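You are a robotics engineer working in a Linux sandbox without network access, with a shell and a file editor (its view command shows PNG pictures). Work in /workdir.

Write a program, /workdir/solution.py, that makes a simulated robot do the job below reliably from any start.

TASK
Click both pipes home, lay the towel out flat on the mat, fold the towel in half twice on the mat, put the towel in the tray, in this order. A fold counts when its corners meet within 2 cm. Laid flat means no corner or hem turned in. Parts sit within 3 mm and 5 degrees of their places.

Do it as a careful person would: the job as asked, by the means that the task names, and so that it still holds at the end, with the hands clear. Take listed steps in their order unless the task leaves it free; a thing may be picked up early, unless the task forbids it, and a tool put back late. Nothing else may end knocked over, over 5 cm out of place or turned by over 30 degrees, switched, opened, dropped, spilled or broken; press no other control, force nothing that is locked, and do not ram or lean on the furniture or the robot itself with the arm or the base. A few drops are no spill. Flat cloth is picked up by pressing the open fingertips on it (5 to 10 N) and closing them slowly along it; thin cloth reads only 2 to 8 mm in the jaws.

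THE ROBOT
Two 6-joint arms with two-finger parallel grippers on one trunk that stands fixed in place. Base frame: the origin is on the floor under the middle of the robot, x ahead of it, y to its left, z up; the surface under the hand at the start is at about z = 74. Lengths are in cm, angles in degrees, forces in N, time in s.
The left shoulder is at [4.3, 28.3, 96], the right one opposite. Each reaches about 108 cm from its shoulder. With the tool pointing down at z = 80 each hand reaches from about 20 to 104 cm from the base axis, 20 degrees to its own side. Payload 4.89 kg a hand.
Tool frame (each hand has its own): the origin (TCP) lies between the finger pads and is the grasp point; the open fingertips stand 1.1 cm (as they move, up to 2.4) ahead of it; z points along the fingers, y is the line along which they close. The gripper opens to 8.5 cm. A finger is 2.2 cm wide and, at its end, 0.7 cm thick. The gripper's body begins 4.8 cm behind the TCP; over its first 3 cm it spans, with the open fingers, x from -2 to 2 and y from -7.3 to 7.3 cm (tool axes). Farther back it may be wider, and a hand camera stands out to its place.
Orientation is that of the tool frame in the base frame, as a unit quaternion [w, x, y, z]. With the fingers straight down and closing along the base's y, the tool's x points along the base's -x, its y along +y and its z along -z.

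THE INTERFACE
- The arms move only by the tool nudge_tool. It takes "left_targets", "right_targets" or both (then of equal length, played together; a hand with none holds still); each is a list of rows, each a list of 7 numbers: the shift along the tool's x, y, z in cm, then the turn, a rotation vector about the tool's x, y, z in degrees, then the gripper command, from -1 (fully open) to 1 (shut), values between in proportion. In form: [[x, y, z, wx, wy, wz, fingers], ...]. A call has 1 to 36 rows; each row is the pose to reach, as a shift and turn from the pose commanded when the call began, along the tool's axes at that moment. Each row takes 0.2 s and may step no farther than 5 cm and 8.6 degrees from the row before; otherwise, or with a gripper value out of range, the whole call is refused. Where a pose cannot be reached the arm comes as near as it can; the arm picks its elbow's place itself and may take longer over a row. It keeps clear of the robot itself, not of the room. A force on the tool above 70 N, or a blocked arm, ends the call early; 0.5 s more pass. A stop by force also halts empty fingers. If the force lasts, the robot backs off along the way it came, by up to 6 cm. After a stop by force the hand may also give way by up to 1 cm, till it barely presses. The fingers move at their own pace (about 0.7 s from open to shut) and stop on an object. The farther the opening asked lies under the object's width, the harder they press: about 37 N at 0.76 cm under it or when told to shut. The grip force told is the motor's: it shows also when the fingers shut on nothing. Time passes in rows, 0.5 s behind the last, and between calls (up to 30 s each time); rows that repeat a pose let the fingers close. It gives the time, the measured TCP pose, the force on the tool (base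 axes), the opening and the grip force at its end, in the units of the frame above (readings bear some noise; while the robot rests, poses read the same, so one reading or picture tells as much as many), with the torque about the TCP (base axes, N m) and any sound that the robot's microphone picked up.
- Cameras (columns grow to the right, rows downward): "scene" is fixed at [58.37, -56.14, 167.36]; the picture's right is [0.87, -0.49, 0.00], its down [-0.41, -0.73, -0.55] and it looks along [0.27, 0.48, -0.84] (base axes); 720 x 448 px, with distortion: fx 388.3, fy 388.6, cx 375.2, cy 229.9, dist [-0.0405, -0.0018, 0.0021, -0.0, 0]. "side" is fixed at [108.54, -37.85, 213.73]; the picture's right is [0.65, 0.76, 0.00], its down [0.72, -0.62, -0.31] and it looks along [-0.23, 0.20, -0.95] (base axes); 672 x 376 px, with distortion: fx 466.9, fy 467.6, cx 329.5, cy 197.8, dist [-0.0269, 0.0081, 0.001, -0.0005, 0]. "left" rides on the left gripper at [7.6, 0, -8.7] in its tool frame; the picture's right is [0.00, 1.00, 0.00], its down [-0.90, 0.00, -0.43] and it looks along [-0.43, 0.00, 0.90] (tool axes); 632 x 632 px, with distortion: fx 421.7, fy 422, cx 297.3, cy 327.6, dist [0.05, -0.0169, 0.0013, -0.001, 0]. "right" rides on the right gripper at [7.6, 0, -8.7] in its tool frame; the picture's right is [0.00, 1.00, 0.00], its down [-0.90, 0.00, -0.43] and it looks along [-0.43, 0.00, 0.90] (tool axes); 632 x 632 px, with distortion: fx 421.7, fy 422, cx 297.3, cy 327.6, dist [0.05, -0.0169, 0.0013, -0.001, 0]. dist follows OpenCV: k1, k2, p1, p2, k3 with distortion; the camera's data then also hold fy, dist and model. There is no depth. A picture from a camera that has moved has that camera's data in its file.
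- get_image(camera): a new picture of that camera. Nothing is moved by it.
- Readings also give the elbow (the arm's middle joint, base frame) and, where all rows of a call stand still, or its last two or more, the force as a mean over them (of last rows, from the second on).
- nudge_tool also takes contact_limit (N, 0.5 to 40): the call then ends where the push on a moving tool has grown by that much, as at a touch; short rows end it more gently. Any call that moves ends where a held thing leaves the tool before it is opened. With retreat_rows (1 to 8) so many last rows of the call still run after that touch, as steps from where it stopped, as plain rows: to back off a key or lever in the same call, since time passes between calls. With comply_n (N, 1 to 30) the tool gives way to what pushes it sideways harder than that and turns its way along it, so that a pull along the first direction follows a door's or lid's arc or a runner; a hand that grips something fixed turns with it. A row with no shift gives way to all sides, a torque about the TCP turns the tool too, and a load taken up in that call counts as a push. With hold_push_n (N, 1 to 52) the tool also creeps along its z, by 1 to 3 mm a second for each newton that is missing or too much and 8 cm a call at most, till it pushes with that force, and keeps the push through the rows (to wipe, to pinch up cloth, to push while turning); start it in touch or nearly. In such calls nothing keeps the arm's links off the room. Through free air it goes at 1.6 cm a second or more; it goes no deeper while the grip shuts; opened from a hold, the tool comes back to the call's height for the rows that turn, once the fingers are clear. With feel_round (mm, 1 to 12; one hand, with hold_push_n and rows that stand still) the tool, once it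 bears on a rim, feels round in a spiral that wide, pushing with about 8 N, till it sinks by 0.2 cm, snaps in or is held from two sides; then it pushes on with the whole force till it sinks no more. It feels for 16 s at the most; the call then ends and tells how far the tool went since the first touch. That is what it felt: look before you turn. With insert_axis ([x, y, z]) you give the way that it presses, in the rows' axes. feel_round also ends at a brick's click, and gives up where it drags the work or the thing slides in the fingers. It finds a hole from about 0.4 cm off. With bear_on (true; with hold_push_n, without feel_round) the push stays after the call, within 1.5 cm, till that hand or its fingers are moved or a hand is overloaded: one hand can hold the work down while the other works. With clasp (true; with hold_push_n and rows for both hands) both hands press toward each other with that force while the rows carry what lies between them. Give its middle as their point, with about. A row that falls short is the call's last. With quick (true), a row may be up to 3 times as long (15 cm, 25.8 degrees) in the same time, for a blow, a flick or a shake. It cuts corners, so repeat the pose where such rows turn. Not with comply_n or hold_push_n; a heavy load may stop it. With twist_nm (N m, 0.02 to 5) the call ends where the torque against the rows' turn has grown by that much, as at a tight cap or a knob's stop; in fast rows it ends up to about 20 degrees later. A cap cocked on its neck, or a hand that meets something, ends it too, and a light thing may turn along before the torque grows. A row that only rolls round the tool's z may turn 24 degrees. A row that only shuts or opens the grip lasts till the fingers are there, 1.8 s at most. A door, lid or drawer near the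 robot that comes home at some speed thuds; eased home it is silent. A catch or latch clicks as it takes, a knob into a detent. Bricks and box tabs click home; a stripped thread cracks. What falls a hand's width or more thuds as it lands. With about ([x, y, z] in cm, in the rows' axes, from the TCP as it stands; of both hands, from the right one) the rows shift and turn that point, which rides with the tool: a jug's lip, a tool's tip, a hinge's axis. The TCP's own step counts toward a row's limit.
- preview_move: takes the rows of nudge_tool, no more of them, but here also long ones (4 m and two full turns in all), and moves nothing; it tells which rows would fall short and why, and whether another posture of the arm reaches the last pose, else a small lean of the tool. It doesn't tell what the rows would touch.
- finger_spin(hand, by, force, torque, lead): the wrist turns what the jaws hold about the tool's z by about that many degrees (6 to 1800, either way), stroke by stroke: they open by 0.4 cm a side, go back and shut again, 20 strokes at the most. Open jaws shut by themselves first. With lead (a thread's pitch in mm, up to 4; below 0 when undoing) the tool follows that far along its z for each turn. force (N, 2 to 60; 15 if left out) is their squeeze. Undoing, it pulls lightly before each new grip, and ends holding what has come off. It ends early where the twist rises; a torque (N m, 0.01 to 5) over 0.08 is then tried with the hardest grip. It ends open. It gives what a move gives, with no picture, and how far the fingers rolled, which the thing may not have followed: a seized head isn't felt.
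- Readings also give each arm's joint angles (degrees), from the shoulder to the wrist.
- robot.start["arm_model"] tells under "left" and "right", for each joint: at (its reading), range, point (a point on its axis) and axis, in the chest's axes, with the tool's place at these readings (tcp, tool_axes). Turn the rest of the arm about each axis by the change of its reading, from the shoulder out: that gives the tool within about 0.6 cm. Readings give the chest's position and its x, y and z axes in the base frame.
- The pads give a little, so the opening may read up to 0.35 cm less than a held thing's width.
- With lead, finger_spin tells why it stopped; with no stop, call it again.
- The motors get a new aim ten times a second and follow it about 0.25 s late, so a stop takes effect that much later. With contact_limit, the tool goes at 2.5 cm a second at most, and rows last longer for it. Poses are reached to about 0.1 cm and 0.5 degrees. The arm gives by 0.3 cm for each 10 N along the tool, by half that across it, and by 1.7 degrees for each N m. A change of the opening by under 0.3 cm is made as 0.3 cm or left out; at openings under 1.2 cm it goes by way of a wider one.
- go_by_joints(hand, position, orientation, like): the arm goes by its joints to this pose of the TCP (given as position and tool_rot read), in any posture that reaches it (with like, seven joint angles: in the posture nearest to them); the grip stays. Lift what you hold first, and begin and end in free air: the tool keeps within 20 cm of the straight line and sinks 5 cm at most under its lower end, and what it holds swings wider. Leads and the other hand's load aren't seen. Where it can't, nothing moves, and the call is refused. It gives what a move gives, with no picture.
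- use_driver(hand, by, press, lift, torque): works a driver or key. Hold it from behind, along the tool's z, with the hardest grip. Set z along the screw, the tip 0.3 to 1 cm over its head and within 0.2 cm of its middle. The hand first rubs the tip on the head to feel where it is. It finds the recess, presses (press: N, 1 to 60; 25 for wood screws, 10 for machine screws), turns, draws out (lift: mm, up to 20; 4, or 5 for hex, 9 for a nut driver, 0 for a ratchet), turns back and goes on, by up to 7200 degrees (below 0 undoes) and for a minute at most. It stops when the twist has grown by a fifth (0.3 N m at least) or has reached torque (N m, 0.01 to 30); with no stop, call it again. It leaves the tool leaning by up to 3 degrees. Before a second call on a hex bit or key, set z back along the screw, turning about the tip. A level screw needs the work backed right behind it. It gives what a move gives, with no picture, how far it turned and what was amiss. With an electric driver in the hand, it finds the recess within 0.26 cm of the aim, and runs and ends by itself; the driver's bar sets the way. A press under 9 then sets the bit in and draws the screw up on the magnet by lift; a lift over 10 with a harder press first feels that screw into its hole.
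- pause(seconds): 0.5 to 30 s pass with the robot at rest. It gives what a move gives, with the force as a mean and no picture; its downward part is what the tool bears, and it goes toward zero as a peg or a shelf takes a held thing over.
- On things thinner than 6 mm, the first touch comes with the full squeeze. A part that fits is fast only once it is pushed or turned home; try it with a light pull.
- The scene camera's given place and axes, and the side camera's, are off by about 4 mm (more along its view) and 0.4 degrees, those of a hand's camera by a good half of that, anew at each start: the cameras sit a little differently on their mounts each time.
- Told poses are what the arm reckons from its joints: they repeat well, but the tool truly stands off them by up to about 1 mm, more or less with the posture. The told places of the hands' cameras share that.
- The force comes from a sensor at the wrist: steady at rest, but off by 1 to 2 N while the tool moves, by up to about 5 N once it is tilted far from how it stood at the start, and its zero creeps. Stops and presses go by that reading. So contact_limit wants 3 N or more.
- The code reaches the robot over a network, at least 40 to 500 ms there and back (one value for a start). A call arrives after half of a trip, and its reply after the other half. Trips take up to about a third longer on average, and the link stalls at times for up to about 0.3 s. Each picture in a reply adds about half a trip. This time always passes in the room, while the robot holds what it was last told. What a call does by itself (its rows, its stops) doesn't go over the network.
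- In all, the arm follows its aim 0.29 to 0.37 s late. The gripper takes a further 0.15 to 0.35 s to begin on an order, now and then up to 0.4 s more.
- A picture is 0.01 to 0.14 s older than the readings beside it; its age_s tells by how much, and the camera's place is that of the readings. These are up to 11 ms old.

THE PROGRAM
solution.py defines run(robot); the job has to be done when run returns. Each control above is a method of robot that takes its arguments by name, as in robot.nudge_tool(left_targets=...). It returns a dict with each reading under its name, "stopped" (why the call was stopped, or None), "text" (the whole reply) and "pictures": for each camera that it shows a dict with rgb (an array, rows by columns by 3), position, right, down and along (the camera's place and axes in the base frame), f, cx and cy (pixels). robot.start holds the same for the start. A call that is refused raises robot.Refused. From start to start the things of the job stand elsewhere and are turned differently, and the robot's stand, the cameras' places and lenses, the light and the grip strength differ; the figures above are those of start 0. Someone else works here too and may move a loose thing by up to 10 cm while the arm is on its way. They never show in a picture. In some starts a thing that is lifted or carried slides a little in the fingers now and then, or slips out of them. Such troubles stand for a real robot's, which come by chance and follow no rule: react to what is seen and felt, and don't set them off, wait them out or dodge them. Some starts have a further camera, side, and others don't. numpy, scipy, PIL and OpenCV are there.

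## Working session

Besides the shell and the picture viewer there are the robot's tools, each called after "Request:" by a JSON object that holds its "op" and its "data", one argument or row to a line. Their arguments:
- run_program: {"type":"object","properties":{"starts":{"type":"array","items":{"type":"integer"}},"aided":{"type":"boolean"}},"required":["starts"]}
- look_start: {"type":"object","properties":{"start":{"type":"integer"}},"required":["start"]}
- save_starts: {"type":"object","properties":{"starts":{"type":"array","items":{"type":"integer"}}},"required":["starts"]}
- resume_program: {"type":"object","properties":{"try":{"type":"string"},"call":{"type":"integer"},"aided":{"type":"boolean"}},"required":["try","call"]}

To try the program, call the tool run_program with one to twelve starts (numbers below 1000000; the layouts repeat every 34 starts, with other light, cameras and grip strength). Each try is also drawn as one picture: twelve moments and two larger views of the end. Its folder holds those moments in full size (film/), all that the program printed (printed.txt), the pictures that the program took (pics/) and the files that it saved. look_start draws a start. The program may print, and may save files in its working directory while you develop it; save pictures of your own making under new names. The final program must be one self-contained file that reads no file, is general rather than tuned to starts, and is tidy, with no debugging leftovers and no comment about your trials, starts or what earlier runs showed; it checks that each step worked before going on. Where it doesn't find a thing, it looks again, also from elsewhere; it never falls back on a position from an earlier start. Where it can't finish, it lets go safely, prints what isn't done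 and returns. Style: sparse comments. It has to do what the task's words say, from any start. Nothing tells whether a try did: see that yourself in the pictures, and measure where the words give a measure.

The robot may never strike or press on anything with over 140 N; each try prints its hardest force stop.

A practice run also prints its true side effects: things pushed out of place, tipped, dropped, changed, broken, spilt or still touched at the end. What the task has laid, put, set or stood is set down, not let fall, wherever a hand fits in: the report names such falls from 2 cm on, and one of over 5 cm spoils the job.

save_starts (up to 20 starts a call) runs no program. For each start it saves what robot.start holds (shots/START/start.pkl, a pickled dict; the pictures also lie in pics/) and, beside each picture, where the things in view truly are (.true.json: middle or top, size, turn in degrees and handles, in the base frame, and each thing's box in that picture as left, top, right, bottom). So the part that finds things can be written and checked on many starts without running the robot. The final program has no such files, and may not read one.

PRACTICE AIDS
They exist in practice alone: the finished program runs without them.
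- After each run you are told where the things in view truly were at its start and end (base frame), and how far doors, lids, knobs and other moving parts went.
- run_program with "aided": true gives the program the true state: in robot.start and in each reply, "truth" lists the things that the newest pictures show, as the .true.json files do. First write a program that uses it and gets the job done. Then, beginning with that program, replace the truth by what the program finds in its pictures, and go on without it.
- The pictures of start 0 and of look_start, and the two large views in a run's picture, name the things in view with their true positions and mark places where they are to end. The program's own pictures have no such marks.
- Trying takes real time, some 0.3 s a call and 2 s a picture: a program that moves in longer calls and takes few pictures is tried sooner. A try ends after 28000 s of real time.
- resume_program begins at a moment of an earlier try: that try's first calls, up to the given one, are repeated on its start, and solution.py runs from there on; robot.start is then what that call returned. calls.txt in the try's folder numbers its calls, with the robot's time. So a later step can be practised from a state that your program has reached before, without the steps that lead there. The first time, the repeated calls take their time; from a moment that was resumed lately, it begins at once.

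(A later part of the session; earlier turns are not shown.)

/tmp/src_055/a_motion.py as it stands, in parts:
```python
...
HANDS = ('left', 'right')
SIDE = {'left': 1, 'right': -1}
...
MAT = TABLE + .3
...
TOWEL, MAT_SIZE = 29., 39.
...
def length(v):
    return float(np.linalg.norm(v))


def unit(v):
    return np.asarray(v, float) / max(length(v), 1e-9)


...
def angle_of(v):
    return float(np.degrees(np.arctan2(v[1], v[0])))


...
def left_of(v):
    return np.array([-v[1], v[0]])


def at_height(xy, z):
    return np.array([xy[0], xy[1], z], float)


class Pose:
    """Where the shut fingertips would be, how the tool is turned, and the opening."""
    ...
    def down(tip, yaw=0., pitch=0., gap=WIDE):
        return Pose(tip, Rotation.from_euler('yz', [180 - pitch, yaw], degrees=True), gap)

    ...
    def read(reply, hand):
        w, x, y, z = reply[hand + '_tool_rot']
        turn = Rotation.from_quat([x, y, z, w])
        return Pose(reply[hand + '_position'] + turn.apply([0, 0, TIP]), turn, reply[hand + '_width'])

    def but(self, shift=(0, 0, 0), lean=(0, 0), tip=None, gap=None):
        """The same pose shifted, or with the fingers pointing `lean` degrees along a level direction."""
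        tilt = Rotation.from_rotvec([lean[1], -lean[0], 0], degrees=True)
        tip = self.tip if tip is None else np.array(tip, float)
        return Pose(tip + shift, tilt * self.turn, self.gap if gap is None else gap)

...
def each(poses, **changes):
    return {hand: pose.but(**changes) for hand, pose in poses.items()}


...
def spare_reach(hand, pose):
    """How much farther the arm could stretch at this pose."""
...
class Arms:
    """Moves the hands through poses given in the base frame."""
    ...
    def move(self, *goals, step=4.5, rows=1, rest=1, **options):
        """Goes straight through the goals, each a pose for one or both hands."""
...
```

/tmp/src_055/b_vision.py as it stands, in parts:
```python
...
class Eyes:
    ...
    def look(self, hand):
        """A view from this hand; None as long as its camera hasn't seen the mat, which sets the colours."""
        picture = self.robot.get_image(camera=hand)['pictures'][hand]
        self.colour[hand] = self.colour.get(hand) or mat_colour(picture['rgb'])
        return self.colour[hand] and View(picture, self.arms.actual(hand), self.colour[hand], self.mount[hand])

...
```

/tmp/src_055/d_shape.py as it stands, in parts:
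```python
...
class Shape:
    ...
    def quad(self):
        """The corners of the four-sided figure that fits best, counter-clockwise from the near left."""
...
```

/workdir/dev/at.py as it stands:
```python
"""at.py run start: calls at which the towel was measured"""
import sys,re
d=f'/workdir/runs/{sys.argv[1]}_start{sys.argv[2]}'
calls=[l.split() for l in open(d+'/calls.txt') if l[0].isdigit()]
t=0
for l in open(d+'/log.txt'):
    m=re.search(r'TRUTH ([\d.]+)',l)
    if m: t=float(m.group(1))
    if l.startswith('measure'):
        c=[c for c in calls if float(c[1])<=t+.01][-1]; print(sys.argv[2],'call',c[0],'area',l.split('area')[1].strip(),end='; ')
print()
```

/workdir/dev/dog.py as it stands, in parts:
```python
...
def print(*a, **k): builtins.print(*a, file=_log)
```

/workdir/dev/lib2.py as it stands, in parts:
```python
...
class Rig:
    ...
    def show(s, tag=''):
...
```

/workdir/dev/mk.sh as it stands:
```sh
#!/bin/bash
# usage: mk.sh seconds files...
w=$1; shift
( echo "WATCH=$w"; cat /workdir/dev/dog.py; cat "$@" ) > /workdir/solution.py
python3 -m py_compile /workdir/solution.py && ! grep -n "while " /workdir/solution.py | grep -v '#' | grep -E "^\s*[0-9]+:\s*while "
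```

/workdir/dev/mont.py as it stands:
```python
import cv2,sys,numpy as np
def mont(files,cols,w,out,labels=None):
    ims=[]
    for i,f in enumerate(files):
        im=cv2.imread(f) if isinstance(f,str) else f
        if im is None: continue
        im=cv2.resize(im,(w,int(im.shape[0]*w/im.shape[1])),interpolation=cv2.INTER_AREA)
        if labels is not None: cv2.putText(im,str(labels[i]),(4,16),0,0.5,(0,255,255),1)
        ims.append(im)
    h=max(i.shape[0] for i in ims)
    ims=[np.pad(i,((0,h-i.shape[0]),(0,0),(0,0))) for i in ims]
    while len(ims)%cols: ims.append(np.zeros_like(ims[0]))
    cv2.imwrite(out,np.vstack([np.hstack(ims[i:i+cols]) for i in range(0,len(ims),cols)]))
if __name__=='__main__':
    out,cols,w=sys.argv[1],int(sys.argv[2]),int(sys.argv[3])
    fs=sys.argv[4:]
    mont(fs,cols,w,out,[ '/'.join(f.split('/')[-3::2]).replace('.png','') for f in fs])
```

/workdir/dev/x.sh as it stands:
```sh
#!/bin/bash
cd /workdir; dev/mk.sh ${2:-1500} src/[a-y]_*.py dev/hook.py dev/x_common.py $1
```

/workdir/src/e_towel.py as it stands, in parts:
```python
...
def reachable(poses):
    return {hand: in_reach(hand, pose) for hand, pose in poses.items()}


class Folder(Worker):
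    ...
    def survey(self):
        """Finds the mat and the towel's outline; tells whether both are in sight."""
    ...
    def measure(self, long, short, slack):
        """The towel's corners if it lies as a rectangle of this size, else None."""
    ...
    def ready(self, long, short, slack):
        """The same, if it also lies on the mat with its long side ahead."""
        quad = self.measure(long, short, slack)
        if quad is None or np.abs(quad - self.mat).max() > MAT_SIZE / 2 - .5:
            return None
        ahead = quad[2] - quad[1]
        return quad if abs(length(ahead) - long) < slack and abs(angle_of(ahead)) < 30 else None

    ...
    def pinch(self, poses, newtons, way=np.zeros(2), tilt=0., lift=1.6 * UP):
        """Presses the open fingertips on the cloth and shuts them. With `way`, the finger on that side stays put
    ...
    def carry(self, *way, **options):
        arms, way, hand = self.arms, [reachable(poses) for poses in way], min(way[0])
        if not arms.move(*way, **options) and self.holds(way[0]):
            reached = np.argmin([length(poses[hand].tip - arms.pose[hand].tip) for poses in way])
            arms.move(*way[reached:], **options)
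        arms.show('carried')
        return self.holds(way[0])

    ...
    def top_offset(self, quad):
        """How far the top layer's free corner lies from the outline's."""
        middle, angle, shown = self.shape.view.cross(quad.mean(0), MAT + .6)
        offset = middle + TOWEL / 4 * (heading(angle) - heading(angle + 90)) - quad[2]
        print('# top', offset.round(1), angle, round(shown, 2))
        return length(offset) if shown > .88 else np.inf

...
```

Request:
{"op": "run_program", "data": {
  "starts": [134,135,136,137,138,139,140,141,142,143,144,145]
}}

```text
start 134: the program ran to its end; ended at 116 s after 80 calls; force stops 0; side effects: none; picture: runs/056_start134/film.png
truly, at the start (base frame, cm): overflow pipe middle [96.1, -30.5, 76.6], turned 165.0 degrees; overflow pipe middle [94.3, -37.2, 76.6], turned 165.0 degrees; towel middle [77.6, 34.7, 75.7], its own corners [[74.4, 43.0, 74.1], [81.9, 38.4, 74.1], [79.9, 20.9, 74.5], [66.4, 36.4, 74.2]], 32% lying open; mat top [79.0, 1.7, 74.3], turned -90.0 degrees; wet tray top [73.2, -32.8, 74.4], turned -90.0 degrees; tray middle [76.0, -32.8, 75.4], turned -90.0 degrees
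truly, at the end (base frame, cm): overflow pipe middle [87.1, -27.8, 76.4], turned 166.0 degrees; overflow pipe middle [94.3, -37.2, 76.6], turned 165.0 degrees; towel middle [77.6, 34.7, 75.7], its own corners [[74.4, 43.0, 74.1], [81.9, 38.4, 74.1], [79.9, 20.9, 74.5], [66.4, 36.4, 74.2]], 32% lying open; mat top [79.0, 1.7, 74.3], turned -90.0 degrees; wet tray top [73.2, -32.8, 74.4], turned -90.0 degrees; tray middle [76.1, -32.8, 75.4], turned -90.0 degrees; pipe holder middle [95.2, -33.8, 74.8], turned -105.0 degrees
Stopped: a pipe does not click home. Not done: click both pipes home, lay the towel out flat, fold it twice, put it in the tray.

start 135: the program ran to its end; ended at 265 s after 137 calls; force stops 0; side effects: none; picture: runs/056_start135/film.png
truly, at the start (base frame, cm): overflow pipe middle [94.6, -24.5, 76.6], turned -178.0 degrees; overflow pipe middle [94.8, -31.5, 76.6], turned -178.0 degrees; towel middle [77.6, 34.7, 75.7], its own corners [[74.4, 43.0, 74.1], [81.9, 38.4, 74.1], [79.9, 20.9, 74.5], [66.4, 36.3, 74.2]], 32% lying open; mat top [79.0, 1.7, 74.3], turned -90.0 degrees; wet tray top [73.1, -32.8, 74.4], turned -90.0 degrees
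truly, at the end (base frame, cm): overflow pipe middle [87.0, -27.9, 76.4], turned -177.0 degrees; overflow pipe middle [87.0, -37.9, 76.4], turned -178.0 degrees; towel middle [73.4, -33.6, 75.0], its own corners [[80.3, -40.5, 74.5], [80.4, -40.6, 74.7], [79.9, -40.4, 75.0], [79.7, -40.5, 74.5]], 25% lying open; mat top [79.0, 1.7, 74.3], turned -90.0 degrees; wet tray top [73.1, -32.9, 74.4], turned -90.0 degrees; tray middle [76.0, -32.9, 75.4], turned -90.0 degrees; pipe holder middle [94.7, -28.0, 74.8], turned -88.0 degrees; leaflet middle [112.3, -32.5, 87.3], turned -99.0 degrees

start 136: the program ran to its end; ended at 273 s after 145 calls; force stops 0; side effects: none; picture: runs/056_start136/film.png
truly, at the start (base frame, cm): overflow pipe middle [94.2, -23.0, 76.6], turned 177.0 degrees; overflow pipe middle [93.8, -30.0, 76.6], turned 177.0 degrees; towel middle [77.6, 34.7, 75.7], its own corners [[74.4, 43.0, 74.1], [81.9, 38.4, 74.1], [79.9, 20.9, 74.5], [66.4, 36.3, 74.2]], 32% lying open; mat top [79.0, 1.7, 74.3], turned -90.0 degrees; wet tray top [73.1, -32.8, 74.4], turned -90.0 degrees; tray middle [76.0, -32.8, 75.4], turned -90.0 degrees; pipe holder middle [94.0, -26.5, 74.8], turned -93.0 degrees
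truly, at the end (base frame, cm): overflow pipe middle [87.0, -27.7, 76.4], turned 177.0 degrees; overflow pipe middle [87.0, -37.7, 76.4], turned 177.0 degrees; towel middle [73.5, -33.4, 74.9], its own corners [[80.7, -39.8, 74.6], [80.4, -40.0, 74.7], [79.1, -40.3, 75.2], [80.5, -40.2, 74.5]], 25% lying open; mat top [79.0, 1.7, 74.3], turned -90.0 degrees; wet tray top [73.1, -32.7, 74.4], turned -90.0 degrees; tray middle [76.0, -32.7, 75.4], turned -90.0 degrees; pipe holder middle [94.0, -26.5, 74.8], turned -93.0 degrees

start 137: the program ran to its end; ended at 234 s after 120 calls; force stops 0; side effects: none; picture: runs/056_start137/film.png
truly, at the start (base frame, cm): overflow pipe middle [95.8, -28.2, 76.6], turned 179.0 degrees; overflow pipe middle [95.7, -35.2, 76.6], turned 179.0 degrees; towel middle [77.6, 34.7, 75.7], its own corners [[74.4, 43.0, 74.1], [81.9, 38.4, 74.1], [79.9, 20.9, 74.5], [66.4, 36.3, 74.2]], 32% lying open; mat top [79.0, 1.7, 74.3], turned -90.0 degrees; wet tray top [73.1, -32.8, 74.4], turned -90.0 degrees
truly, at the end (base frame, cm): overflow pipe middle [87.0, -27.9, 76.4], turned 179.0 degrees; overflow pipe middle [86.9, -37.9, 76.4], turned 179.0 degrees; towel middle [84.0, -0.8, 74.8], its own corners [[92.0, -8.1, 74.8], [91.6, -8.1, 74.9], [77.3, 0.5, 76.0], [91.7, -7.8, 74.4]], 26% lying open; mat top [79.0, 1.7, 74.3], turned -90.0 degrees; wet tray top [73.1, -32.8, 74.4], turned -90.0 degrees
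Stopped: no recovery yet. Not done: lay the towel out flat, fold it twice, put it in the tray.

start 138: the program ran to its end; ended at 259 s after 137 calls; force stops 0; side effects: none; picture: runs/056_start138/film.png
truly, at the start (base frame, cm): overflow pipe middle [96.7, -25.8, 76.6], turned 174.0 degrees; overflow pipe middle [96.0, -32.8, 76.6], turned 174.0 degrees; towel middle [77.6, 34.7, 75.7], its own corners [[74.4, 43.0, 74.1], [81.9, 38.4, 74.1], [79.9, 20.9, 74.5], [66.4, 36.3, 74.2]], 32% lying open; mat top [79.0, 1.7, 74.3], turned -90.0 degrees; wet tray top [73.1, -32.8, 74.4], turned -90.0 degrees
truly, at the end (base frame, cm): overflow pipe middle [87.0, -27.9, 76.4], turned 170.0 degrees; overflow pipe middle [87.0, -37.9, 76.4], turned 174.0 degrees; towel middle [73.2, -33.4, 74.9], its own corners [[80.8, -39.5, 74.6], [80.4, -40.2, 74.6], [79.8, -40.2, 74.9], [80.5, -39.7, 74.5]], 26% lying open; mat top [79.0, 1.7, 74.3], turned -90.0 degrees; wet tray top [73.1, -32.8, 74.4], turned -90.0 degrees; tray middle [76.0, -32.8, 75.4], turned -90.0 degrees; pipe holder middle [96.3, -29.3, 74.8], turned -96.0 degrees

start 139: the program ran to its end; ended at 145 s after 79 calls; force stops 0; side effects: none; picture: runs/056_start139/film.png
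truly, at the start (base frame, cm): overflow pipe middle [97.4, -27.2, 76.6], turned 170.0 degrees; overflow pipe middle [96.2, -34.1, 76.6], turned 170.0 degrees; towel middle [77.6, 34.7, 75.7], its own corners [[74.4, 43.0, 74.1], [81.9, 38.4, 74.1], [79.9, 20.9, 74.5], [66.4, 36.3, 74.2]], 32% lying open; mat top [79.0, 1.7, 74.3], turned -90.0 degrees; wet tray top [73.1, -32.8, 74.4], turned -90.0 degrees
truly, at the end (base frame, cm): overflow pipe middle [87.1, -27.8, 76.4], turned 169.0 degrees; overflow pipe middle [87.1, -37.8, 76.4], turned 170.0 degrees; towel middle [77.6, 34.7, 75.7], its own corners [[74.4, 43.0, 74.1], [81.9, 38.4, 74.1], [79.9, 20.9, 74.5], [66.4, 36.3, 74.2]], 32% lying open; mat top [79.0, 1.7, 74.3], turned -90.0 degrees; wet tray top [73.2, -32.8, 74.4], turned -90.0 degrees; tray middle [76.1, -32.8, 75.4], turned -90.0 degrees; pipe holder middle [96.8, -30.6, 74.8], turned -100.0 degrees
Stopped: no recovery yet. Not done: lay the towel out flat, fold it twice, put it in the tray.

start 140: the program ran to its end; ended at 283 s after 150 calls; force stops 0; side effects: none; picture: runs/056_start140/film.png
truly, at the start (base frame, cm): overflow pipe middle [94.6, -25.7, 76.6], turned 178.0 degrees; overflow pipe middle [94.4, -32.7, 76.6], turned 178.0 degrees; towel middle [77.6, 34.7, 75.7], its own corners [[74.4, 43.0, 74.1], [81.9, 38.4, 74.1], [79.9, 20.9, 74.5], [66.4, 36.3, 74.2]], 32% lying open; mat top [79.0, 1.7, 74.3], turned -90.0 degrees; wet tray top [73.1, -32.8, 74.4], turned -90.0 degrees; tray middle [76.0, -32.8, 75.4], turned -90.0 degrees; pipe holder middle [94.5, -29.2, 74.8], turned -92.0 degrees
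truly, at the end (base frame, cm): overflow pipe middle [87.0, -28.0, 76.4], turned 178.0 degrees; overflow pipe middle [86.9, -38.0, 76.4], turned 162.0 degrees; towel middle [73.5, -33.8, 74.9], its own corners [[80.2, -40.7, 74.6], [80.5, -40.8, 74.7], [78.9, -40.8, 75.2], [80.0, -40.8, 74.5]], 26% lying open; mat top [79.0, 1.7, 74.3], turned -90.0 degrees; wet tray top [73.1, -32.9, 74.4], turned -90.0 degrees; tray middle [76.0, -32.9, 75.4], turned -90.0 degrees; pipe holder middle [94.5, -29.2, 74.8], turned -92.0 degrees

start 141: the program ran to its end; ended at 262 s after 137 calls; force stops 0; side effects: none; picture: runs/056_start141/film.png
truly, at the start (base frame, cm): overflow pipe middle [94.8, -26.8, 76.6], turned 176.0 degrees; overflow pipe middle [94.3, -33.8, 76.6], turned 176.0 degrees; towel middle [77.6, 34.7, 75.7], its own corners [[74.4, 43.0, 74.1], [81.9, 38.4, 74.1], [79.9, 20.9, 74.5], [66.4, 36.3, 74.2]], 32% lying open; mat top [79.0, 1.7, 74.3], turned -90.0 degrees; wet tray top [73.1, -32.8, 74.4], turned -90.0 degrees; tray middle [76.0, -32.8, 75.4], turned -90.0 degrees
truly, at the end (base frame, cm): overflow pipe middle [87.0, -27.8, 76.4], turned 176.0 degrees; overflow pipe middle [87.0, -37.8, 76.4], turned 176.0 degrees; towel middle [73.3, -33.3, 74.9], its own corners [[80.2, -39.8, 74.7], [80.5, -39.9, 74.8], [79.4, -40.1, 76.0], [80.2, -40.0, 74.5]], 25% lying open; mat top [79.0, 1.7, 74.3], turned -90.0 degrees; wet tray top [73.2, -32.8, 74.4], turned -90.0 degrees; tray middle [76.0, -32.8, 75.4], turned -90.0 degrees; pipe holder middle [94.6, -30.3, 74.8], turned -94.0 degrees; leaflet middle [112.9, -26.3, 87.3], turned -95.0 degrees

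start 142: the program ran to its end; ended at 341 s after 160 calls; force stops 0; side effects: none; picture: runs/056_start142/film.png
truly, at the start (base frame, cm): overflow pipe middle [95.6, -23.8, 76.6], turned 175.0 degrees; overflow pipe middle [95.0, -30.8, 76.6], turned 175.0 degrees; towel middle [77.6, 34.7, 75.7], its own corners [[74.4, 43.0, 74.1], [81.9, 38.4, 74.1], [79.9, 20.9, 74.5], [66.4, 36.3, 74.2]], 32% lying open; mat top [79.0, 1.7, 74.3], turned -90.0 degrees; wet tray top [73.1, -32.8, 74.4], turned -90.0 degrees; tray middle [76.0, -32.8, 75.4], turned -90.0 degrees; pipe holder middle [95.3, -27.3, 74.8], turned -95.0 degrees
truly, at the end (base frame, cm): overflow pipe middle [87.1, -27.8, 76.4], turned 174.0 degrees; overflow pipe middle [87.1, -37.8, 76.4], turned 174.0 degrees; towel middle [73.1, -33.3, 75.0], its own corners [[79.2, -39.8, 74.6], [81.1, -40.4, 74.5], [79.5, -40.3, 74.8], [79.1, -39.8, 74.5]], 27% lying open; mat top [79.0, 1.7, 74.3], turned -90.0 degrees; wet tray top [73.2, -32.8, 74.4], turned -90.0 degrees; tray middle [76.1, -32.8, 75.4], turned -90.0 degrees; pipe holder middle [95.3, -27.3, 74.8], turned -95.0 degrees; leaflet middle [112.0, -27.6, 87.3], turned -97.0 degrees

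start 143: the program ran to its end; ended at 282 s after 139 calls; force stops 0; side effects: none; picture: runs/056_start143/film.png
truly, at the start (base frame, cm): overflow pipe middle [95.0, -28.1, 76.6], turned 178.0 degrees; overflow pipe middle [94.8, -35.1, 76.6], turned 178.0 degrees; towel middle [77.6, 34.7, 75.7], its own corners [[74.4, 43.0, 74.1], [81.9, 38.4, 74.1], [79.9, 20.9, 74.5], [66.4, 36.3, 74.2]], 32% lying open; mat top [79.0, 1.7, 74.3], turned -90.0 degrees; wet tray top [73.1, -32.8, 74.4], turned -90.0 degrees
truly, at the end (base frame, cm): overflow pipe middle [87.1, -28.0, 76.4], turned 178.0 degrees; overflow pipe middle [87.0, -38.0, 76.4], turned 178.0 degrees; towel middle [73.8, -33.6, 75.0], its own corners [[80.6, -40.6, 74.6], [80.2, -40.8, 74.7], [79.2, -40.9, 75.2], [80.3, -40.5, 74.5]], 26% lying open; mat top [79.0, 1.7, 74.3], turned -90.0 degrees; wet tray top [73.2, -32.9, 74.4], turned -90.0 degrees; tray middle [76.1, -32.9, 75.4], turned -90.0 degrees; pipe holder middle [94.9, -31.6, 74.8], turned -92.0 degrees

start 144: the program ran to its end; ended at 270 s after 139 calls; force stops 0; side effects: none; picture: runs/056_start144/film.png
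truly, at the start (base frame, cm): overflow pipe middle [95.0, -24.4, 76.6], turned 175.0 degrees; overflow pipe middle [94.4, -31.3, 76.6], turned 175.0 degrees; towel middle [77.6, 34.7, 75.7], its own corners [[74.4, 43.0, 74.1], [81.9, 38.4, 74.1], [79.9, 20.9, 74.5], [66.4, 36.3, 74.2]], 32% lying open; mat top [79.0, 1.7, 74.3], turned -90.0 degrees; wet tray top [73.1, -32.8, 74.4], turned -90.0 degrees; tray middle [76.0, -32.8, 75.4], turned -90.0 degrees
truly, at the end (base frame, cm): overflow pipe middle [87.1, -28.4, 76.4], turned 174.0 degrees; overflow pipe middle [86.9, -38.4, 76.4], turned 174.0 degrees; towel middle [73.2, -33.8, 75.0], its own corners [[80.0, -41.1, 74.6], [79.3, -41.1, 74.8], [78.5, -40.9, 75.8], [80.0, -41.0, 74.5]], 25% lying open; mat top [79.0, 1.7, 74.3], turned -90.0 degrees; wet tray top [73.2, -33.3, 74.4], turned -91.0 degrees; tray middle [76.0, -33.3, 75.4], turned -91.0 degrees; pipe holder middle [94.7, -27.9, 74.8], turned -95.0 degrees; leaflet middle [110.2, -32.2, 87.3], turned -92.0 degrees

start 145: the program ran to its end; ended at 355 s after 167 calls; force stops 0; side effects: none; picture: runs/056_start145/film.png
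truly, at the start (base frame, cm): overflow pipe middle [95.0, -27.8, 76.6], turned -165.0 degrees; overflow pipe middle [96.7, -34.6, 76.6], turned -165.0 degrees; towel middle [77.6, 34.7, 75.7], its own corners [[74.4, 43.0, 74.1], [81.9, 38.4, 74.1], [79.9, 20.9, 74.5], [66.4, 36.3, 74.2]], 32% lying open; mat top [79.0, 1.7, 74.3], turned -90.0 degrees; wet tray top [73.1, -32.8, 74.4], turned -90.0 degrees
truly, at the end (base frame, cm): overflow pipe middle [87.1, -27.8, 76.4], turned -166.0 degrees; overflow pipe middle [87.1, -37.8, 76.4], turned -166.0 degrees; towel middle [72.7, -31.8, 75.4], its own corners [[80.6, -39.0, 74.5], [80.0, -39.2, 74.6], [77.5, -40.0, 74.5], [78.9, -32.5, 74.5]], 25% lying open; mat top [79.0, 1.7, 74.3], turned -90.0 degrees; wet tray top [73.3, -32.8, 74.4], turned -90.0 degrees; tray middle [76.1, -32.8, 75.4], turned -90.0 degrees; pipe holder middle [95.8, -31.2, 74.8], turned -75.0 degrees
```

```bash
cd /workdir; for s in 134 139; do echo "== $s"; grep -vE "blob|TEXT" runs/056_start$s/log.txt | cut -c1-200 | tail -42; done
```

```text
== 134
survey [[87.12, -28.25], [87.11, -38.27]] [[96.26, -30.94], [94.43, -37.68]] []
mount [ 0.12  0.07  0.03  0.07 -0.02 -0.03]
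 pipe [ 96.26 -30.94] [ 96.17 -30.56]
gripped t 23.8 | r [96.2, -30.5, 76.8] F[-0.2, 0.0, 0.2] w2.17  
lifted t 25.7 | r [96.21, -30.49, 82.27] F[-0.3, -0.1, -0.4] w2.17  
 socket [ 87.12 -28.25] [ 87.08 -27.93]
over t 30.5 | r [87.14, -27.96, 78.84] F[-0.3, -0.1, 0.0] w2.17  
touch t 32.9 | r [87.16, -27.93, 76.76] F[-0.1, 0.0, 1.0] w2.17  stopped in row 7 (right hand): the force on the tool changed by as much as was asked; the commanded pose now lies on the row's line, as
   HEARD 34.6 snap
pushed t 34.6 | r [87.19, -27.89, 76.62] F[-2.0, -0.3, 14.5] w2.17 snap 
survey [[87.15, -38.16]] [[94.43, -37.57]] [[87.32, -28.16]]
 pipe [ 94.43 -37.57] None
survey [[87.18, -38.13]] [[94.42, -37.59]] [[87.32, -28.14]]
 pipe [ 94.42 -37.59] None
survey [[87.16, -38.17]] [[94.41, -37.58]] [[87.28, -28.15]]
 pipe [ 94.41 -37.58] None
survey [[87.19, -38.16]] [[94.4, -37.57]] [[87.34, -28.18]]
 pipe [ 94.4  -37.57] None
survey [[87.17, -38.16]] [[94.47, -37.57]] [[87.31, -28.13]]
 pipe [ 94.47 -37.57] None
survey [[87.18, -38.16]] [[94.41, -37.57]] [[87.32, -28.16]]
 pipe [ 94.41 -37.57] None
survey [[87.2, -38.18]] [[94.46, -37.6]] [[87.33, -28.14]]
 pipe [ 94.46 -37.6 ] None
survey [[87.17, -38.16]] [[94.4, -37.61]] [[87.33, -28.15]]
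== 139
 pipe [ 96.06 -33.98] [ 96.08 -33.94]
gripped t 71.7 | r [96.14, -33.93, 76.68] F[-0.7, -0.2, 0.3] w2.16  
lifted t 73.8 | r [96.16, -33.91, 82.18] F[-0.9, -0.5, -0.5] w2.16  
 socket [ 86.81 -37.71] [ 86.89 -37.71]
over t 77.7 | r [86.96, -37.76, 78.75] F[-1.0, -0.2, 0.1] w2.16  
touch t 80.4 | r [86.96, -37.72, 76.66] F[-0.7, -0.1, 1.0] w2.16  stopped in row 7 (right hand): the force on the tool changed by as much as was asked; the commanded pose now lies on the row's line, a
   HEARD 82.3 snap
pushed t 82.3 | r [86.96, -37.74, 76.55] F[-5.7, -0.7, 15.4] w2.16 snap 
survey [] [] [[86.96, -27.8], [86.96, -37.78]]
measure [[65.6, 45.1], [68.1, 23.9], [77.7, 20.3], [86.0, 41.6]] sides [21.4 10.3 22.8 20.7] diag 27.7 25.1 strays [8.4 1.8] area 272
   pair [79.5 20.7] [80.3 44.5] hem 29 wind 278 doubt 3 23 rank 8
   pair [79.5 20.7] [74.1 42.6] hem 36 wind 337 doubt 3 9 rank -2
   pair [80.3 44.5] [66.1 36.1] hem 19 wind 155 doubt 23 1 rank 5
   pair [74.1 42.6] [79.5 20.7] hem 36 wind 264 doubt 9 3 rank 2
   pair [74.1 42.6] [66.1 36.1] hem 12 wind 70 doubt 9 1 rank 16
   pair [66.1 36.1] [79.5 20.7] hem 24 wind 133 doubt 1 3 rank 33
# lay out 0 pairs 2 area 272
 corner right [79.5 20.7] None
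measure [[65.8, 42.9], [68.3, 23.8], [78.2, 20.2], [85.2, 43.0]] sides [19.3 10.6 23.9 19.4] diag 25.9 25.6 strays [6.3 1.5] area 271
   pair [79.6 20.7] [80.4 44.5] hem 28 wind 264 doubt 2 22 rank 12
   pair [79.6 20.7] [74.1 42.6] hem 35 wind 327 doubt 2 7 rank 1
   pair [80.4 44.5] [66.2 36.1] hem 19 wind 152 doubt 22 1 rank 7
   pair [74.1 42.6] [66.2 36.1] hem 12 wind 69 doubt 7 1 rank 18
   pair [66.2 36.1] [79.6 20.7] hem 24 wind 149 doubt 1 2 rank 33
# lay out 1 pairs 1 area 271
 corner right [79.6 20.7] None
measure [[65.7, 43.3], [68.3, 23.6], [78.1, 20.4], [85.5, 42.8]] sides [19.9 10.3 23.6 19.8] diag 26.0 25.8 strays [6.7 1.4] area 268
   pair [79.6 20.7] [80.3 44.4] hem 28 wind 231 doubt 4 22 rank 11
   pair [79.6 20.7] [74.1 42.6] hem 35 wind 295 doubt 4 9 rank -1
   pair [80.3 44.4] [66.1 36.1] hem 18 wind 154 doubt 22 1 rank 7
   pair [74.1 42.6] [66.1 36.1] hem 12 wind 71 doubt 9 1 rank 16
   pair [66.1 36.1] [79.6 20.7] hem 24 wind 133 doubt 1 4 rank 32
# lay out 2 pairs 1 area 268
 corner right [79.6 20.7] None
measure [[65.7, 43.5], [68.3, 23.6], [78.2, 20.4], [85.1, 42.6]] sides [20.  10.4 23.3 19.4] diag 26.2 25.4 strays [6.8 1.5] area 268
   pair [79.6 20.7] [80.4 44.4] hem 28 wind 225 doubt 4 20 rank 13
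   pair [79.6 20.7] [74.1 42.5] hem 35 wind 292 doubt 4 8 rank 0
   pair [80.4 44.4] [66.2 36.1] hem 18 wind 150 doubt 20 1 rank 9
   pair [74.1 42.5] [79.6 20.7] hem 36 wind 282 doubt 8 4 rank -1
   pair [74.1 42.5] [66.2 36.1] hem 12 wind 72 doubt 8 1 rank 16
   pair [66.2 36.1] [79.6 20.7] hem 24 wind 140 doubt 1 4 rank 31
# lay out 3 pairs 2 area 268
```

```bash
cd /workdir && for s in 137 142 145; do echo "== $s"; awk '/^span/{f=1} f' runs/056_start$s/log.txt | grep -vE "blob|TEXT|pair|carried|lies_as \[\(0, [0-9]+\), \(0" | uniq | cut -c1-190; done; grep -H "left behind" runs/056_start*/log.txt | cut -c10-
```

```text
== 137
span 22.1
measure [[63.9, 15.5], [65.0, -14.0], [93.2, -12.0], [92.8, 16.8]] sides [29.6 28.3 28.7 29. ] diag 40.2 41.6 strays [0.9 0.6] area 832
stretched t 164.0 | l [64.43, 14.99, 74.41] F[-0.1, -0.7, 3.5] w0.0 | r [92.53, -11.15, 74.47] F[-1.1, 0.6, 4.7] w0.0  
measure [[63.5, 15.6], [64.9, -14.0], [93.5, -12.2], [92.9, 16.7]] sides [29.7 28.7 28.9 29.4] diag 40.9 41.6 strays [0.4 0.4] area 850
pinched t 184.4 | l [78.52, 14.15, 75.6] F[-0.6, -0.3, -0.4] w0.25 | r [78.94, -11.18, 75.68] F[-0.4, 0.2, -0.5] w0.25  
measure [[62.2, 6.5], [62.2, -8.1], [92.0, -8.3], [91.6, 6.4]] sides [14.7 29.8 14.7 29.4] diag 33.3 32.8 strays [0.4 0.3] area 436
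pinched t 218.4 | l [66.66, 4.25, 78.07] F[-2.9, 0.0, -0.6] w0.15 | r [66.82, -6.13, 77.65] F[-0.6, 0.1, -0.1] w0.21  
left behind 4.0 63
# shift [0.  0.  0.  0.  0.  0.  0.  0.  0.1]
# shift [0.2 0.2 0.2 0.2 0.2 0.1]
measure [[77.0, 6.4], [76.9, -8.5], [92.0, -8.3], [91.7, 6.5]] sides [14.9 15.  14.8 14.6] diag 20.9 21.1 strays [0.6 0.1] area 219
# top [ 0.1 -6.9] 2 0.72
measure [[77.0, 6.4], [76.9, -8.5], [92.0, -8.3], [91.7, 6.5]] sides [14.9 15.  14.8 14.6] diag 20.9 21.1 strays [0.6 0.1] area 219
== 142
span 23.5
measure [[64.9, 16.1], [65.1, -13.3], [93.4, -12.2], [94.0, 16.2]] sides [29.4 28.3 28.4 29.1] diag 40.1 41.3 strays [0.5 0.5] area 829
stretched t 174.9 | l [65.56, 15.49, 74.42] F[1.1, -1.3, 3.9] w0.0 | r [92.82, -11.66, 74.44] F[-0.4, -0.3, 4.0] w0.0  
measure [[64.5, 16.4], [65.1, -13.1], [94.0, -12.7], [93.6, 16.4]] sides [29.5 28.9 29.1 29.1] diag 41.4 41.0 strays [0.4 0.3] area 849
pinched t 199.8 | l [79.17, 14.39, 75.69] F[0.2, 0.0, 0.2] w0.21 | r [79.42, -10.96, 75.73] F[-0.1, -0.9, -0.4] w0.24  
measure [[62.7, 6.3], [63.1, -8.2], [92.1, -8.2], [92.4, 6.3]] sides [14.5 29.1 14.5 29.7] diag 32.8 32.7 strays [0.3 0.3] area 428
pinched t 236.5 | l [67.24, 4.05, 78.12] F[-2.0, 0.2, -1.2] w0.15 | r [67.6, -6.17, 77.63] F[-0.5, -0.2, -1.3] w0.15  
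left behind 9.0 63
measure [[64.0, 6.0], [64.2, -8.6], [93.1, -8.1], [92.6, 6.4]] sides [14.6 28.9 14.6 28.7] diag 32.4 32.1 strays [0.4 0.3] area 419
pinched t 265.6 | l [68.49, 3.88, 78.2] F[-2.1, 0.3, -0.9] w0.21 | r [68.69, -6.48, 77.73] F[-0.7, -0.8, -0.5] w0.24  
left behind 0.0 63
# shift [0.  0.  0.  0.  0.  0.1 0.1 0.1 0.1]
# shift [0. 0. 0. 0. 0. 0.]
measure [[79.5, 6.1], [79.9, -8.9], [94.8, -8.0], [94.7, 6.5]] sides [15.  14.9 14.5 15.1] diag 20.8 21.3 strays [0.5 0.2] area 220
# top [-0.7 -0.3] 0 1.0
# basin [ 73.3 -33.1   1.3]
pinched t 303.6 | r [87.98, -1.9, 77.86] F[0.1, -1.1, -0.8] w0.63  
# basin [ 73.2 -33.    0.5]
# basin [ 73.2 -33.    0.3]
# basin [ 73.1 -32.8   0.3]
# in tray [0.5 0.7] 1.0
== 145
span 22.2
measure [[64.3, 15.4], [65.9, -13.8], [94.2, -11.4], [93.2, 17.3]] sides [29.3 28.4 28.8 28.9] diag 40.2 41.4 strays [1.  0.7] area 830
stretched t 180.9 | l [65.02, 14.77, 74.44] F[1.2, -1.0, 4.0] w0.0 | r [93.5, -10.79, 74.6] F[-1.1, 0.9, 3.1] w0.0  
measure [[64.1, 15.5], [65.9, -13.8], [94.6, -11.7], [93.2, 17.3]] sides [29.3 28.7 29.  29.2] diag 40.8 41.4 strays [0.4 0.6] area 845
pinched t 204.8 | l [78.81, 14.37, 75.7] F[0.2, 0.0, -0.7] w0.24 | r [80.08, -10.81, 75.62] F[0.3, 0.0, -1.1] w0.24  
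measure [[62.5, 6.6], [62.7, -7.9], [92.2, -8.1], [92.2, 6.3]] sides [14.6 29.5 14.4 29.7] diag 33.2 32.8 strays [0.2 0.3] area 429
   NOT ARRIVED 240.1 stopped in row 5 (right hand): the held thing left the tool; the commanded pose is now the measured one {'left': [-0.3, -0.0, -1.1], 'right': [-0.6, -0.1, -1.1]}
pinched t 240.1 | l [66.69, 4.31, 77.38] F[0.5, 0.3, 0.1] w0.15 | r [66.7, -5.94, 76.98] F[-0.5, -0.4, -0.5] w0.15  stopped in row 5 (right hand): the held thing left the tool; the commanded
measure [[64.2, 7.0], [63.8, -7.8], [93.4, -8.4], [93.5, 6.0]] sides [14.7 29.6 14.4 29.4] diag 33.0 32.8 strays [0.3 0.4] area 429
   NOT ARRIVED 266.1 stopped in row 4 (right hand): the held thing left the tool; the commanded pose is now the measured one {'left': [-0.5, -0.0, -1.1], 'right': [-0.5, -0.0, -1.1]}
pinched t 266.1 | l [67.96, 4.6, 77.32] F[0.6, 0.6, 0.0] w0.15 | r [67.76, -5.83, 76.96] F[-0.5, -0.2, -0.7] w0.15  stopped in row 4 (right hand): the held thing left the tool; the commanded
measure [[65.4, 7.0], [65.0, -7.6], [94.6, -8.6], [94.7, 5.9]] sides [14.6 29.7 14.4 29.3] diag 33.1 32.7 strays [0.3 0.5] area 429
pinched t 293.4 | l [69.89, 4.63, 78.13] F[0.4, 0.2, -0.6] w0.15 | r [69.62, -5.69, 77.71] F[-0.3, -0.1, -0.7] w0.2  
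left behind 0.0 63
# shift [-0.8 -0.8 -0.8 -0.9 -0.8 -0.8 -0.8 -0.8 -0.7]
# shift [-0.1 -0.1 -0.2 -0.2 -0.2 -0.2]
measure [[81.2, 6.2], [80.8, -8.6], [95.9, -9.2], [96.0, 6.0]] sides [14.9 15.1 15.3 14.8] diag 21.3 21.1 strays [0.4 0.2] area 224
# top [-2.1 -0.3] -6 1.0
# basin [ 73.3 -32.8   0. ]
pinched t 334.2 | r [89.6, -2.51, 77.8] F[0.6, -0.3, -1.6] w0.64  
# basin [ 73.4 -32.8  -0.2]
# in tray [0.7 0.1] 1.0
start135/log.txt:left behind 0.0 63
start136/log.txt:left behind 0.0 63
start137/log.txt:left behind 4.0 63
start138/log.txt:left behind 0.0 63
start140/log.txt:left behind 0.0 63
start141/log.txt:left behind 0.0 63
start142/log.txt:left behind 9.0 63
start142/log.txt:left behind 0.0 63
start143/log.txt:left behind 0.0 63
start144/log.txt:left behind 0.0 63
start145/log.txt:left behind 0.0 63
```

```bash
cd /workdir && a=$(ls runs/056_start134/pics/*.png | tail -2 | head -1); b=$(ls runs/056_start139/pics/*right.png | tail -1); python3 dev/mont.py dev/m.png 4 330 $a $b $(ls runs/056_start137/pics/*.png | tail -3) $(ls runs/056_start145/pics/*.png | tail -7); echo $a $b; cat dev/off.py; grep -A3 -B1 "corner right" runs/056_start139/log.txt | head -8; grep blob runs/056_start139/log.txt | tail -8
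```

```text
runs/056_start134/pics/096_right.png runs/056_start139/pics/098_right.png
import sys,json,glob,re; sys.path.insert(0,'/workdir/dev')
import geo
for f in sorted(glob.glob('/workdir/src/[a-y]_*.py')): exec(open(f).read())
np.set_printoptions(precision=2,suppress=True,linewidth=200)
CAM=np.array([[0,-.9026,-.4305],[1,0,0],[0,-.4305,.9026]])
def view(path,colour=None,gap=8.5,mount=np.zeros(6)):
    p=geo.load(path)
    A=np.array([p['right'],p['down'],p['along']]).T
    R=Rotation.from_matrix(A@CAM.T); tcp=p['position']-R.apply([7.6,0,-8.7])
    colour=colour or mat_colour(p['rgb'])
    if colour is None: return None
    v=View(p,Pose(tcp+R.apply([0,0,TIP]),R,gap),colour,mount); v.rgb=p['rgb']; v.colour=colour
    return v
def paint(v):
    im=np.zeros_like(v.rgb)
    for n,c in dict(mat=(0,120,0),white=(230,230,230),blue=(255,80,0),table=(40,80,130),orange=(0,140,255)).items(): im[v.shows[n]]=c
    d=v.black(); im[d]=im[d]//4+np.array([60,0,60],np.uint8)
    im[v.hidden]=im[v.hidden]//2+np.array([0,0,90],np.uint8)
    return im
   blob [75.9 35.1] 308 0.002 0.97 False
 corner right [79.5 20.7] None
   blob [121.9   0.6] 941 0.072 0.99 False
   blob [79.1 31.4] 319 0.041 1.0 False
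   blob [57.1 11.7] 18 0.0 1.0 False
--
   blob [75.9 35.1] 307 0.012 0.97 False
 corner right [79.6 20.7] None
   blob [ 95.7 109.1] 2670 0.056 0.21 False
   blob [75.8 35. ] 306 0.002 0.98 False
   blob [122.3   0.7] 953 0.052 1.0 False
   blob [76.  29.8] 176 0.0 1.0 False
   blob [57.2 11.8] 10 0.0 1.0 False
   blob [135.8  31.9] 682 0.001 0.93 False
   blob [75.5 32.6] 268 0.114 0.99 True
   blob [84.7 68.5] 198 0.0 0.01 False
```

View /workdir/dev/m.png

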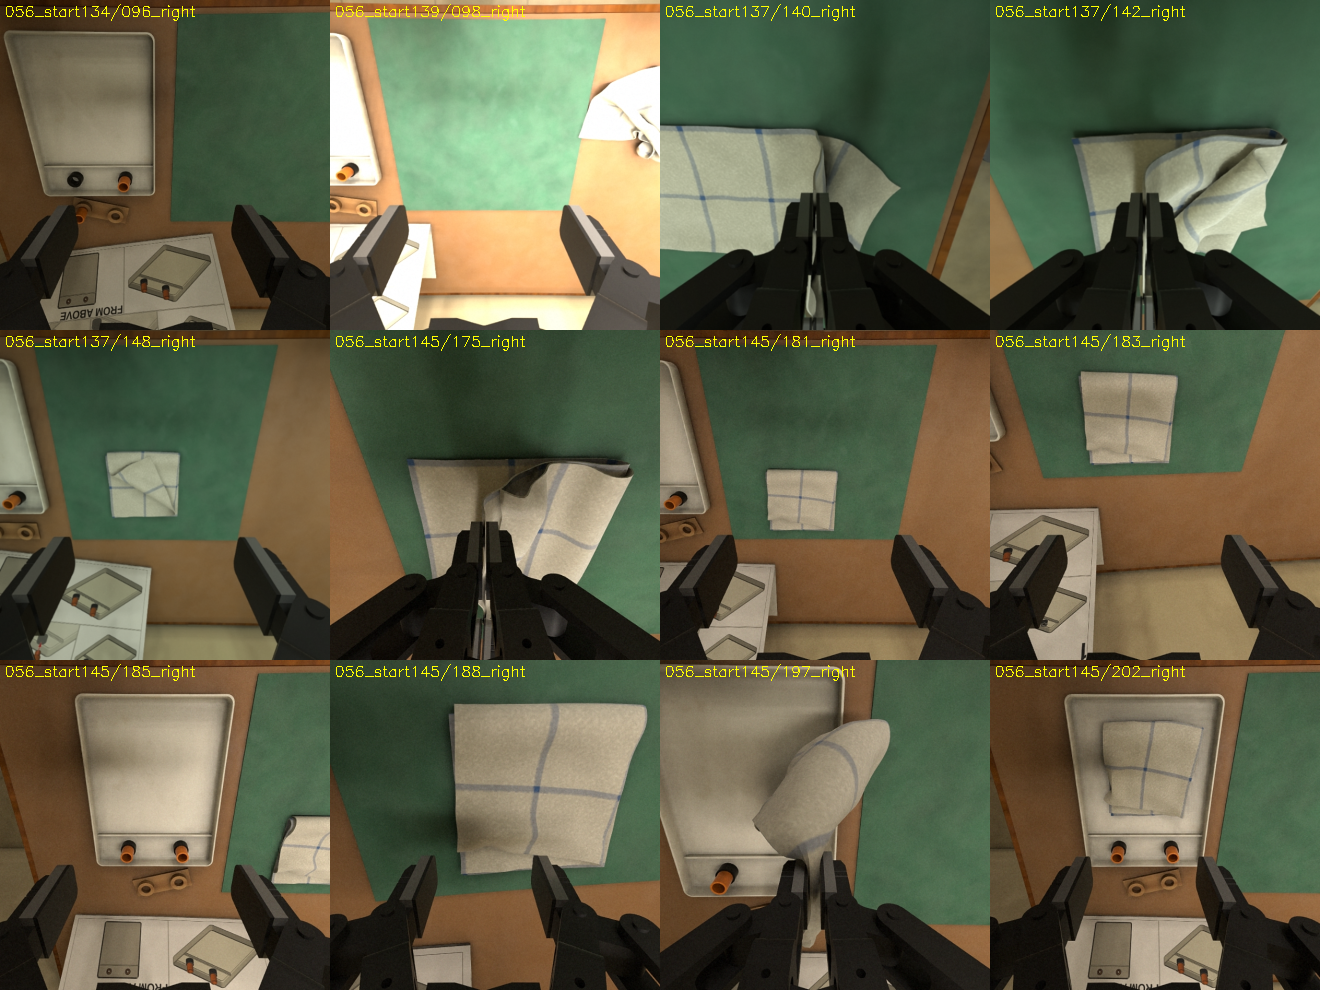

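```bash
cd /workdir && python3 dev/at.py 055 128 | cut -c1-200; python3 dev/at.py 055 131| cut -c1-200; cat > dev/x_common.py <<'E'
def setup(robot, name=None):
    arms = Arms(robot); eyes = Eyes(robot, arms)
    for l in open(f'/workdir/runs/{name}/log.txt') if name else []:
        if l.startswith('mount'): eyes.mount['right'] = np.array(l.split('[')[1].split(']')[0].split(), float)
    f = Folder(arms, eyes); f.basin = (np.array([73.1, -32.8]), 0.); f.mat = np.array([79., 1.7]); f.survey()
    return arms, eyes, f
def variant():
    n = int(open('/workdir/dev/variant').read())
    open('/workdir/dev/variant', 'w').write(str(n + 1))
    return n

def fold2b(f, q, insets, depth=4.6, newtons=12, endlean=60, z=2.2, opening=3.5, pitch=(25, 0), bias=0.):
    """far -> near; insets: {hand: distance from the open (right) edge}"""
    arms = f.arms; gap = depth + .7
    near, far = q[:2].mean(0), q[2:].mean(0); way = unit(near - far); across = left_of(-way); mid = (near + far) / 2
    width = length(q[3] - q[2]); R = length(far - near) / 2 - depth
    PT = dict(zip(HANDS, pitch))
    def at(c, rise, lean, gap=0):
        return {h: Pose.down(at_height(c + (i - width / 2) * across, MAT + rise), angle_of(-way) - 90 * SIDE[h], PT[h], gap).but(lean=lean * way) for h, i in insets.items()}
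    P = at(far + (depth - gap / 2) * way, .1, 4, gap)
    print('spare', {h: round(spare_reach(h, p), 1) for h, p in P.items()})
    arms.move(reachable({h: p.but(shift=(0, 4 * SIDE[h], 13)) for h, p in P.items()}), reachable(each(P, shift=(0, 0, 6))))
    f.pinch(P, newtons, way, 4, at_height(2.5 * way, 3.5)); f.eyes.look('right')
    f.carry(at(mid - .35 * R * way, .72 * R, -5), step=1.8); f.eyes.look('right')
    f.carry(at(mid + .15 * R * way, .86 * R, -.4 * endlean), at(mid + .6 * R * way, .66 * R, -.75 * endlean), at(mid + (R - .8 + bias) * way, 4, -endlean), step=1.8); f.eyes.look('right')
    f.carry(at(mid + (R + bias) * way, z, -endlean), step=1.5)
    up = at_height(-way * np.cos(np.radians(endlean)), np.sin(np.radians(endlean)))
    arms.move({h: arms.pose[h].but(gap=opening, shift=(opening / 2 - .3) * up) for h in P}, rows=4, rest=2); f.eyes.look('right'); arms.show('open')
    arms.move(*[{h: arms.pose[h].but(shift=at_height(a * way, r)) for h in P} for a, r in ((4, 1.5), (7, 6))], step=1.2, rest=0); f.eyes.look('right')
E
cat > dev/x1.py <<'E'
def run(robot):
    arms, eyes, f = setup(robot, '055_start128')
    q = f.ready(TOWEL, TOWEL / 2, 1.6)
    v = variant(); print('variant', v)
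    if v == 0: fold2b(f, q, {'right': 6})
    if v == 1: fold2b(f, q, {'right': 2.2, 'left': 12.4})
    f.survey(); q = f.measure(14.5, 14.5, 5); f.top_offset(f.shape.quad())
E
echo 0 > dev/variant; dev/x.sh dev/x1.py; cat dev/v.sh dev/l.sh
```

```text
128 call 40 area 276; 128 call 79 area 825; 128 call 88 area 856; 128 call 88 area 856; 128 call 102 area 433; 128 call 117 area 429; 128 call 117 area 429; 128 call 133 area 248; 128 call 133 area 24
131 call 42 area 268; 131 call 81 area 817; 131 call 90 area 840; 131 call 90 area 840; 131 call 104 area 426; 131 call 119 area 419; 131 call 119 area 419; 131 call 135 area 213; 
#!/bin/bash
cd /workdir; dev/l.sh "$@" | grep -v -e measure -e lies_as -e '^reach' -e 'TRUTH [0-9.]* leaflet' -e 'TRUTH [0-9.]* tray' | sed -e 's/TRUTH [0-9.]* towel/T/' -e 's/; leaflet.*//' -e 's/; tray.*//' -e 's/; wet.*//'
#!/bin/bash
# usage: l.sh [n last runs] [cols] [width] [skip pics]
n=${1:-1}; pics=""
for d in $(ls -d /workdir/runs/* | tail -$n); do echo "== $d"; grep -v -e blob -e '   pair' -e '^carried' $d/log.txt | sed -e 's/np.float64//g' -e 's/overflow pipe ([^)]*) ; //g' -e 's/ ; mat (.*//' | cut -c1-200; pics="$pics $(ls $d/pics/*.png | grep -v /000_ | tail -n +$((${4:-0}+1)))"; done
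python3 /workdir/dev/mont.py /workdir/dev/m.png ${2:-4} ${3:-400} $pics
```

Request:
{"op": "resume_program", "data": {
  "try": "055_start128",
  "call": 102,
  "aided": true
}}

```text
start 128: the program ran to its end; ended at 223 s after 21 calls; force stops 0; side effects: none; picture: runs/057_start128/film.png
truly, at the start (base frame, cm): overflow pipe middle [96.4, -25.8, 76.6], turned 173.0 degrees; overflow pipe middle [95.6, -32.8, 76.6], turned 173.0 degrees; towel middle [77.6, 34.7, 75.7], its own corners [[74.4, 43.0, 74.1], [81.9, 38.4, 74.1], [79.9, 20.9, 74.5], [66.4, 36.4, 74.2]], 32% lying open; mat top [79.0, 1.7, 74.3], turned -90.0 degrees; wet tray top [73.2, -32.8, 74.4], turned -90.0 degrees; tray middle [76.0, -32.8, 75.4], turned -90.0 degrees
truly, at the end (base frame, cm): overflow pipe middle [87.0, -27.7, 76.4], turned 173.0 degrees; overflow pipe middle [87.0, -37.7, 76.4], turned 173.0 degrees; towel middle [76.2, -0.6, 74.7], its own corners [[88.9, -8.0, 75.2], [62.5, -7.8, 74.9], [62.4, -7.7, 74.6], [89.0, -7.6, 74.6]], 48% lying open; mat top [79.0, 1.7, 74.3], turned -90.0 degrees; wet tray top [73.1, -32.7, 74.4], turned -90.0 degrees
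```

Request:
{"op": "resume_program", "data": {
  "try": "055_start128",
  "call": 102,
  "aided": true
}}

```text
start 128: the program ran to its end; ended at 224 s after 21 calls; force stops 0; side effects: none; picture: runs/058_start128/film.png
truly, at the start (base frame, cm): overflow pipe middle [96.4, -25.8, 76.6], turned 173.0 degrees; overflow pipe middle [95.6, -32.8, 76.6], turned 173.0 degrees; towel middle [77.6, 34.7, 75.7], its own corners [[74.4, 43.0, 74.1], [81.9, 38.4, 74.1], [79.9, 20.9, 74.5], [66.4, 36.4, 74.2]], 32% lying open; mat top [79.0, 1.7, 74.3], turned -90.0 degrees; wet tray top [73.2, -32.8, 74.4], turned -90.0 degrees; tray middle [76.0, -32.8, 75.4], turned -90.0 degrees
truly, at the end (base frame, cm): overflow pipe middle [87.0, -27.7, 76.4], turned 173.0 degrees; overflow pipe middle [87.0, -37.7, 76.4], turned 173.0 degrees; towel middle [70.3, -1.0, 74.8], its own corners [[63.8, -7.5, 74.8], [62.6, -8.0, 74.7], [62.6, -7.9, 74.6], [65.1, -7.8, 76.0]], 27% lying open; mat top [79.0, 1.7, 74.3], turned -90.0 degrees; wet tray top [73.1, -32.7, 74.4], turned -90.0 degrees
```

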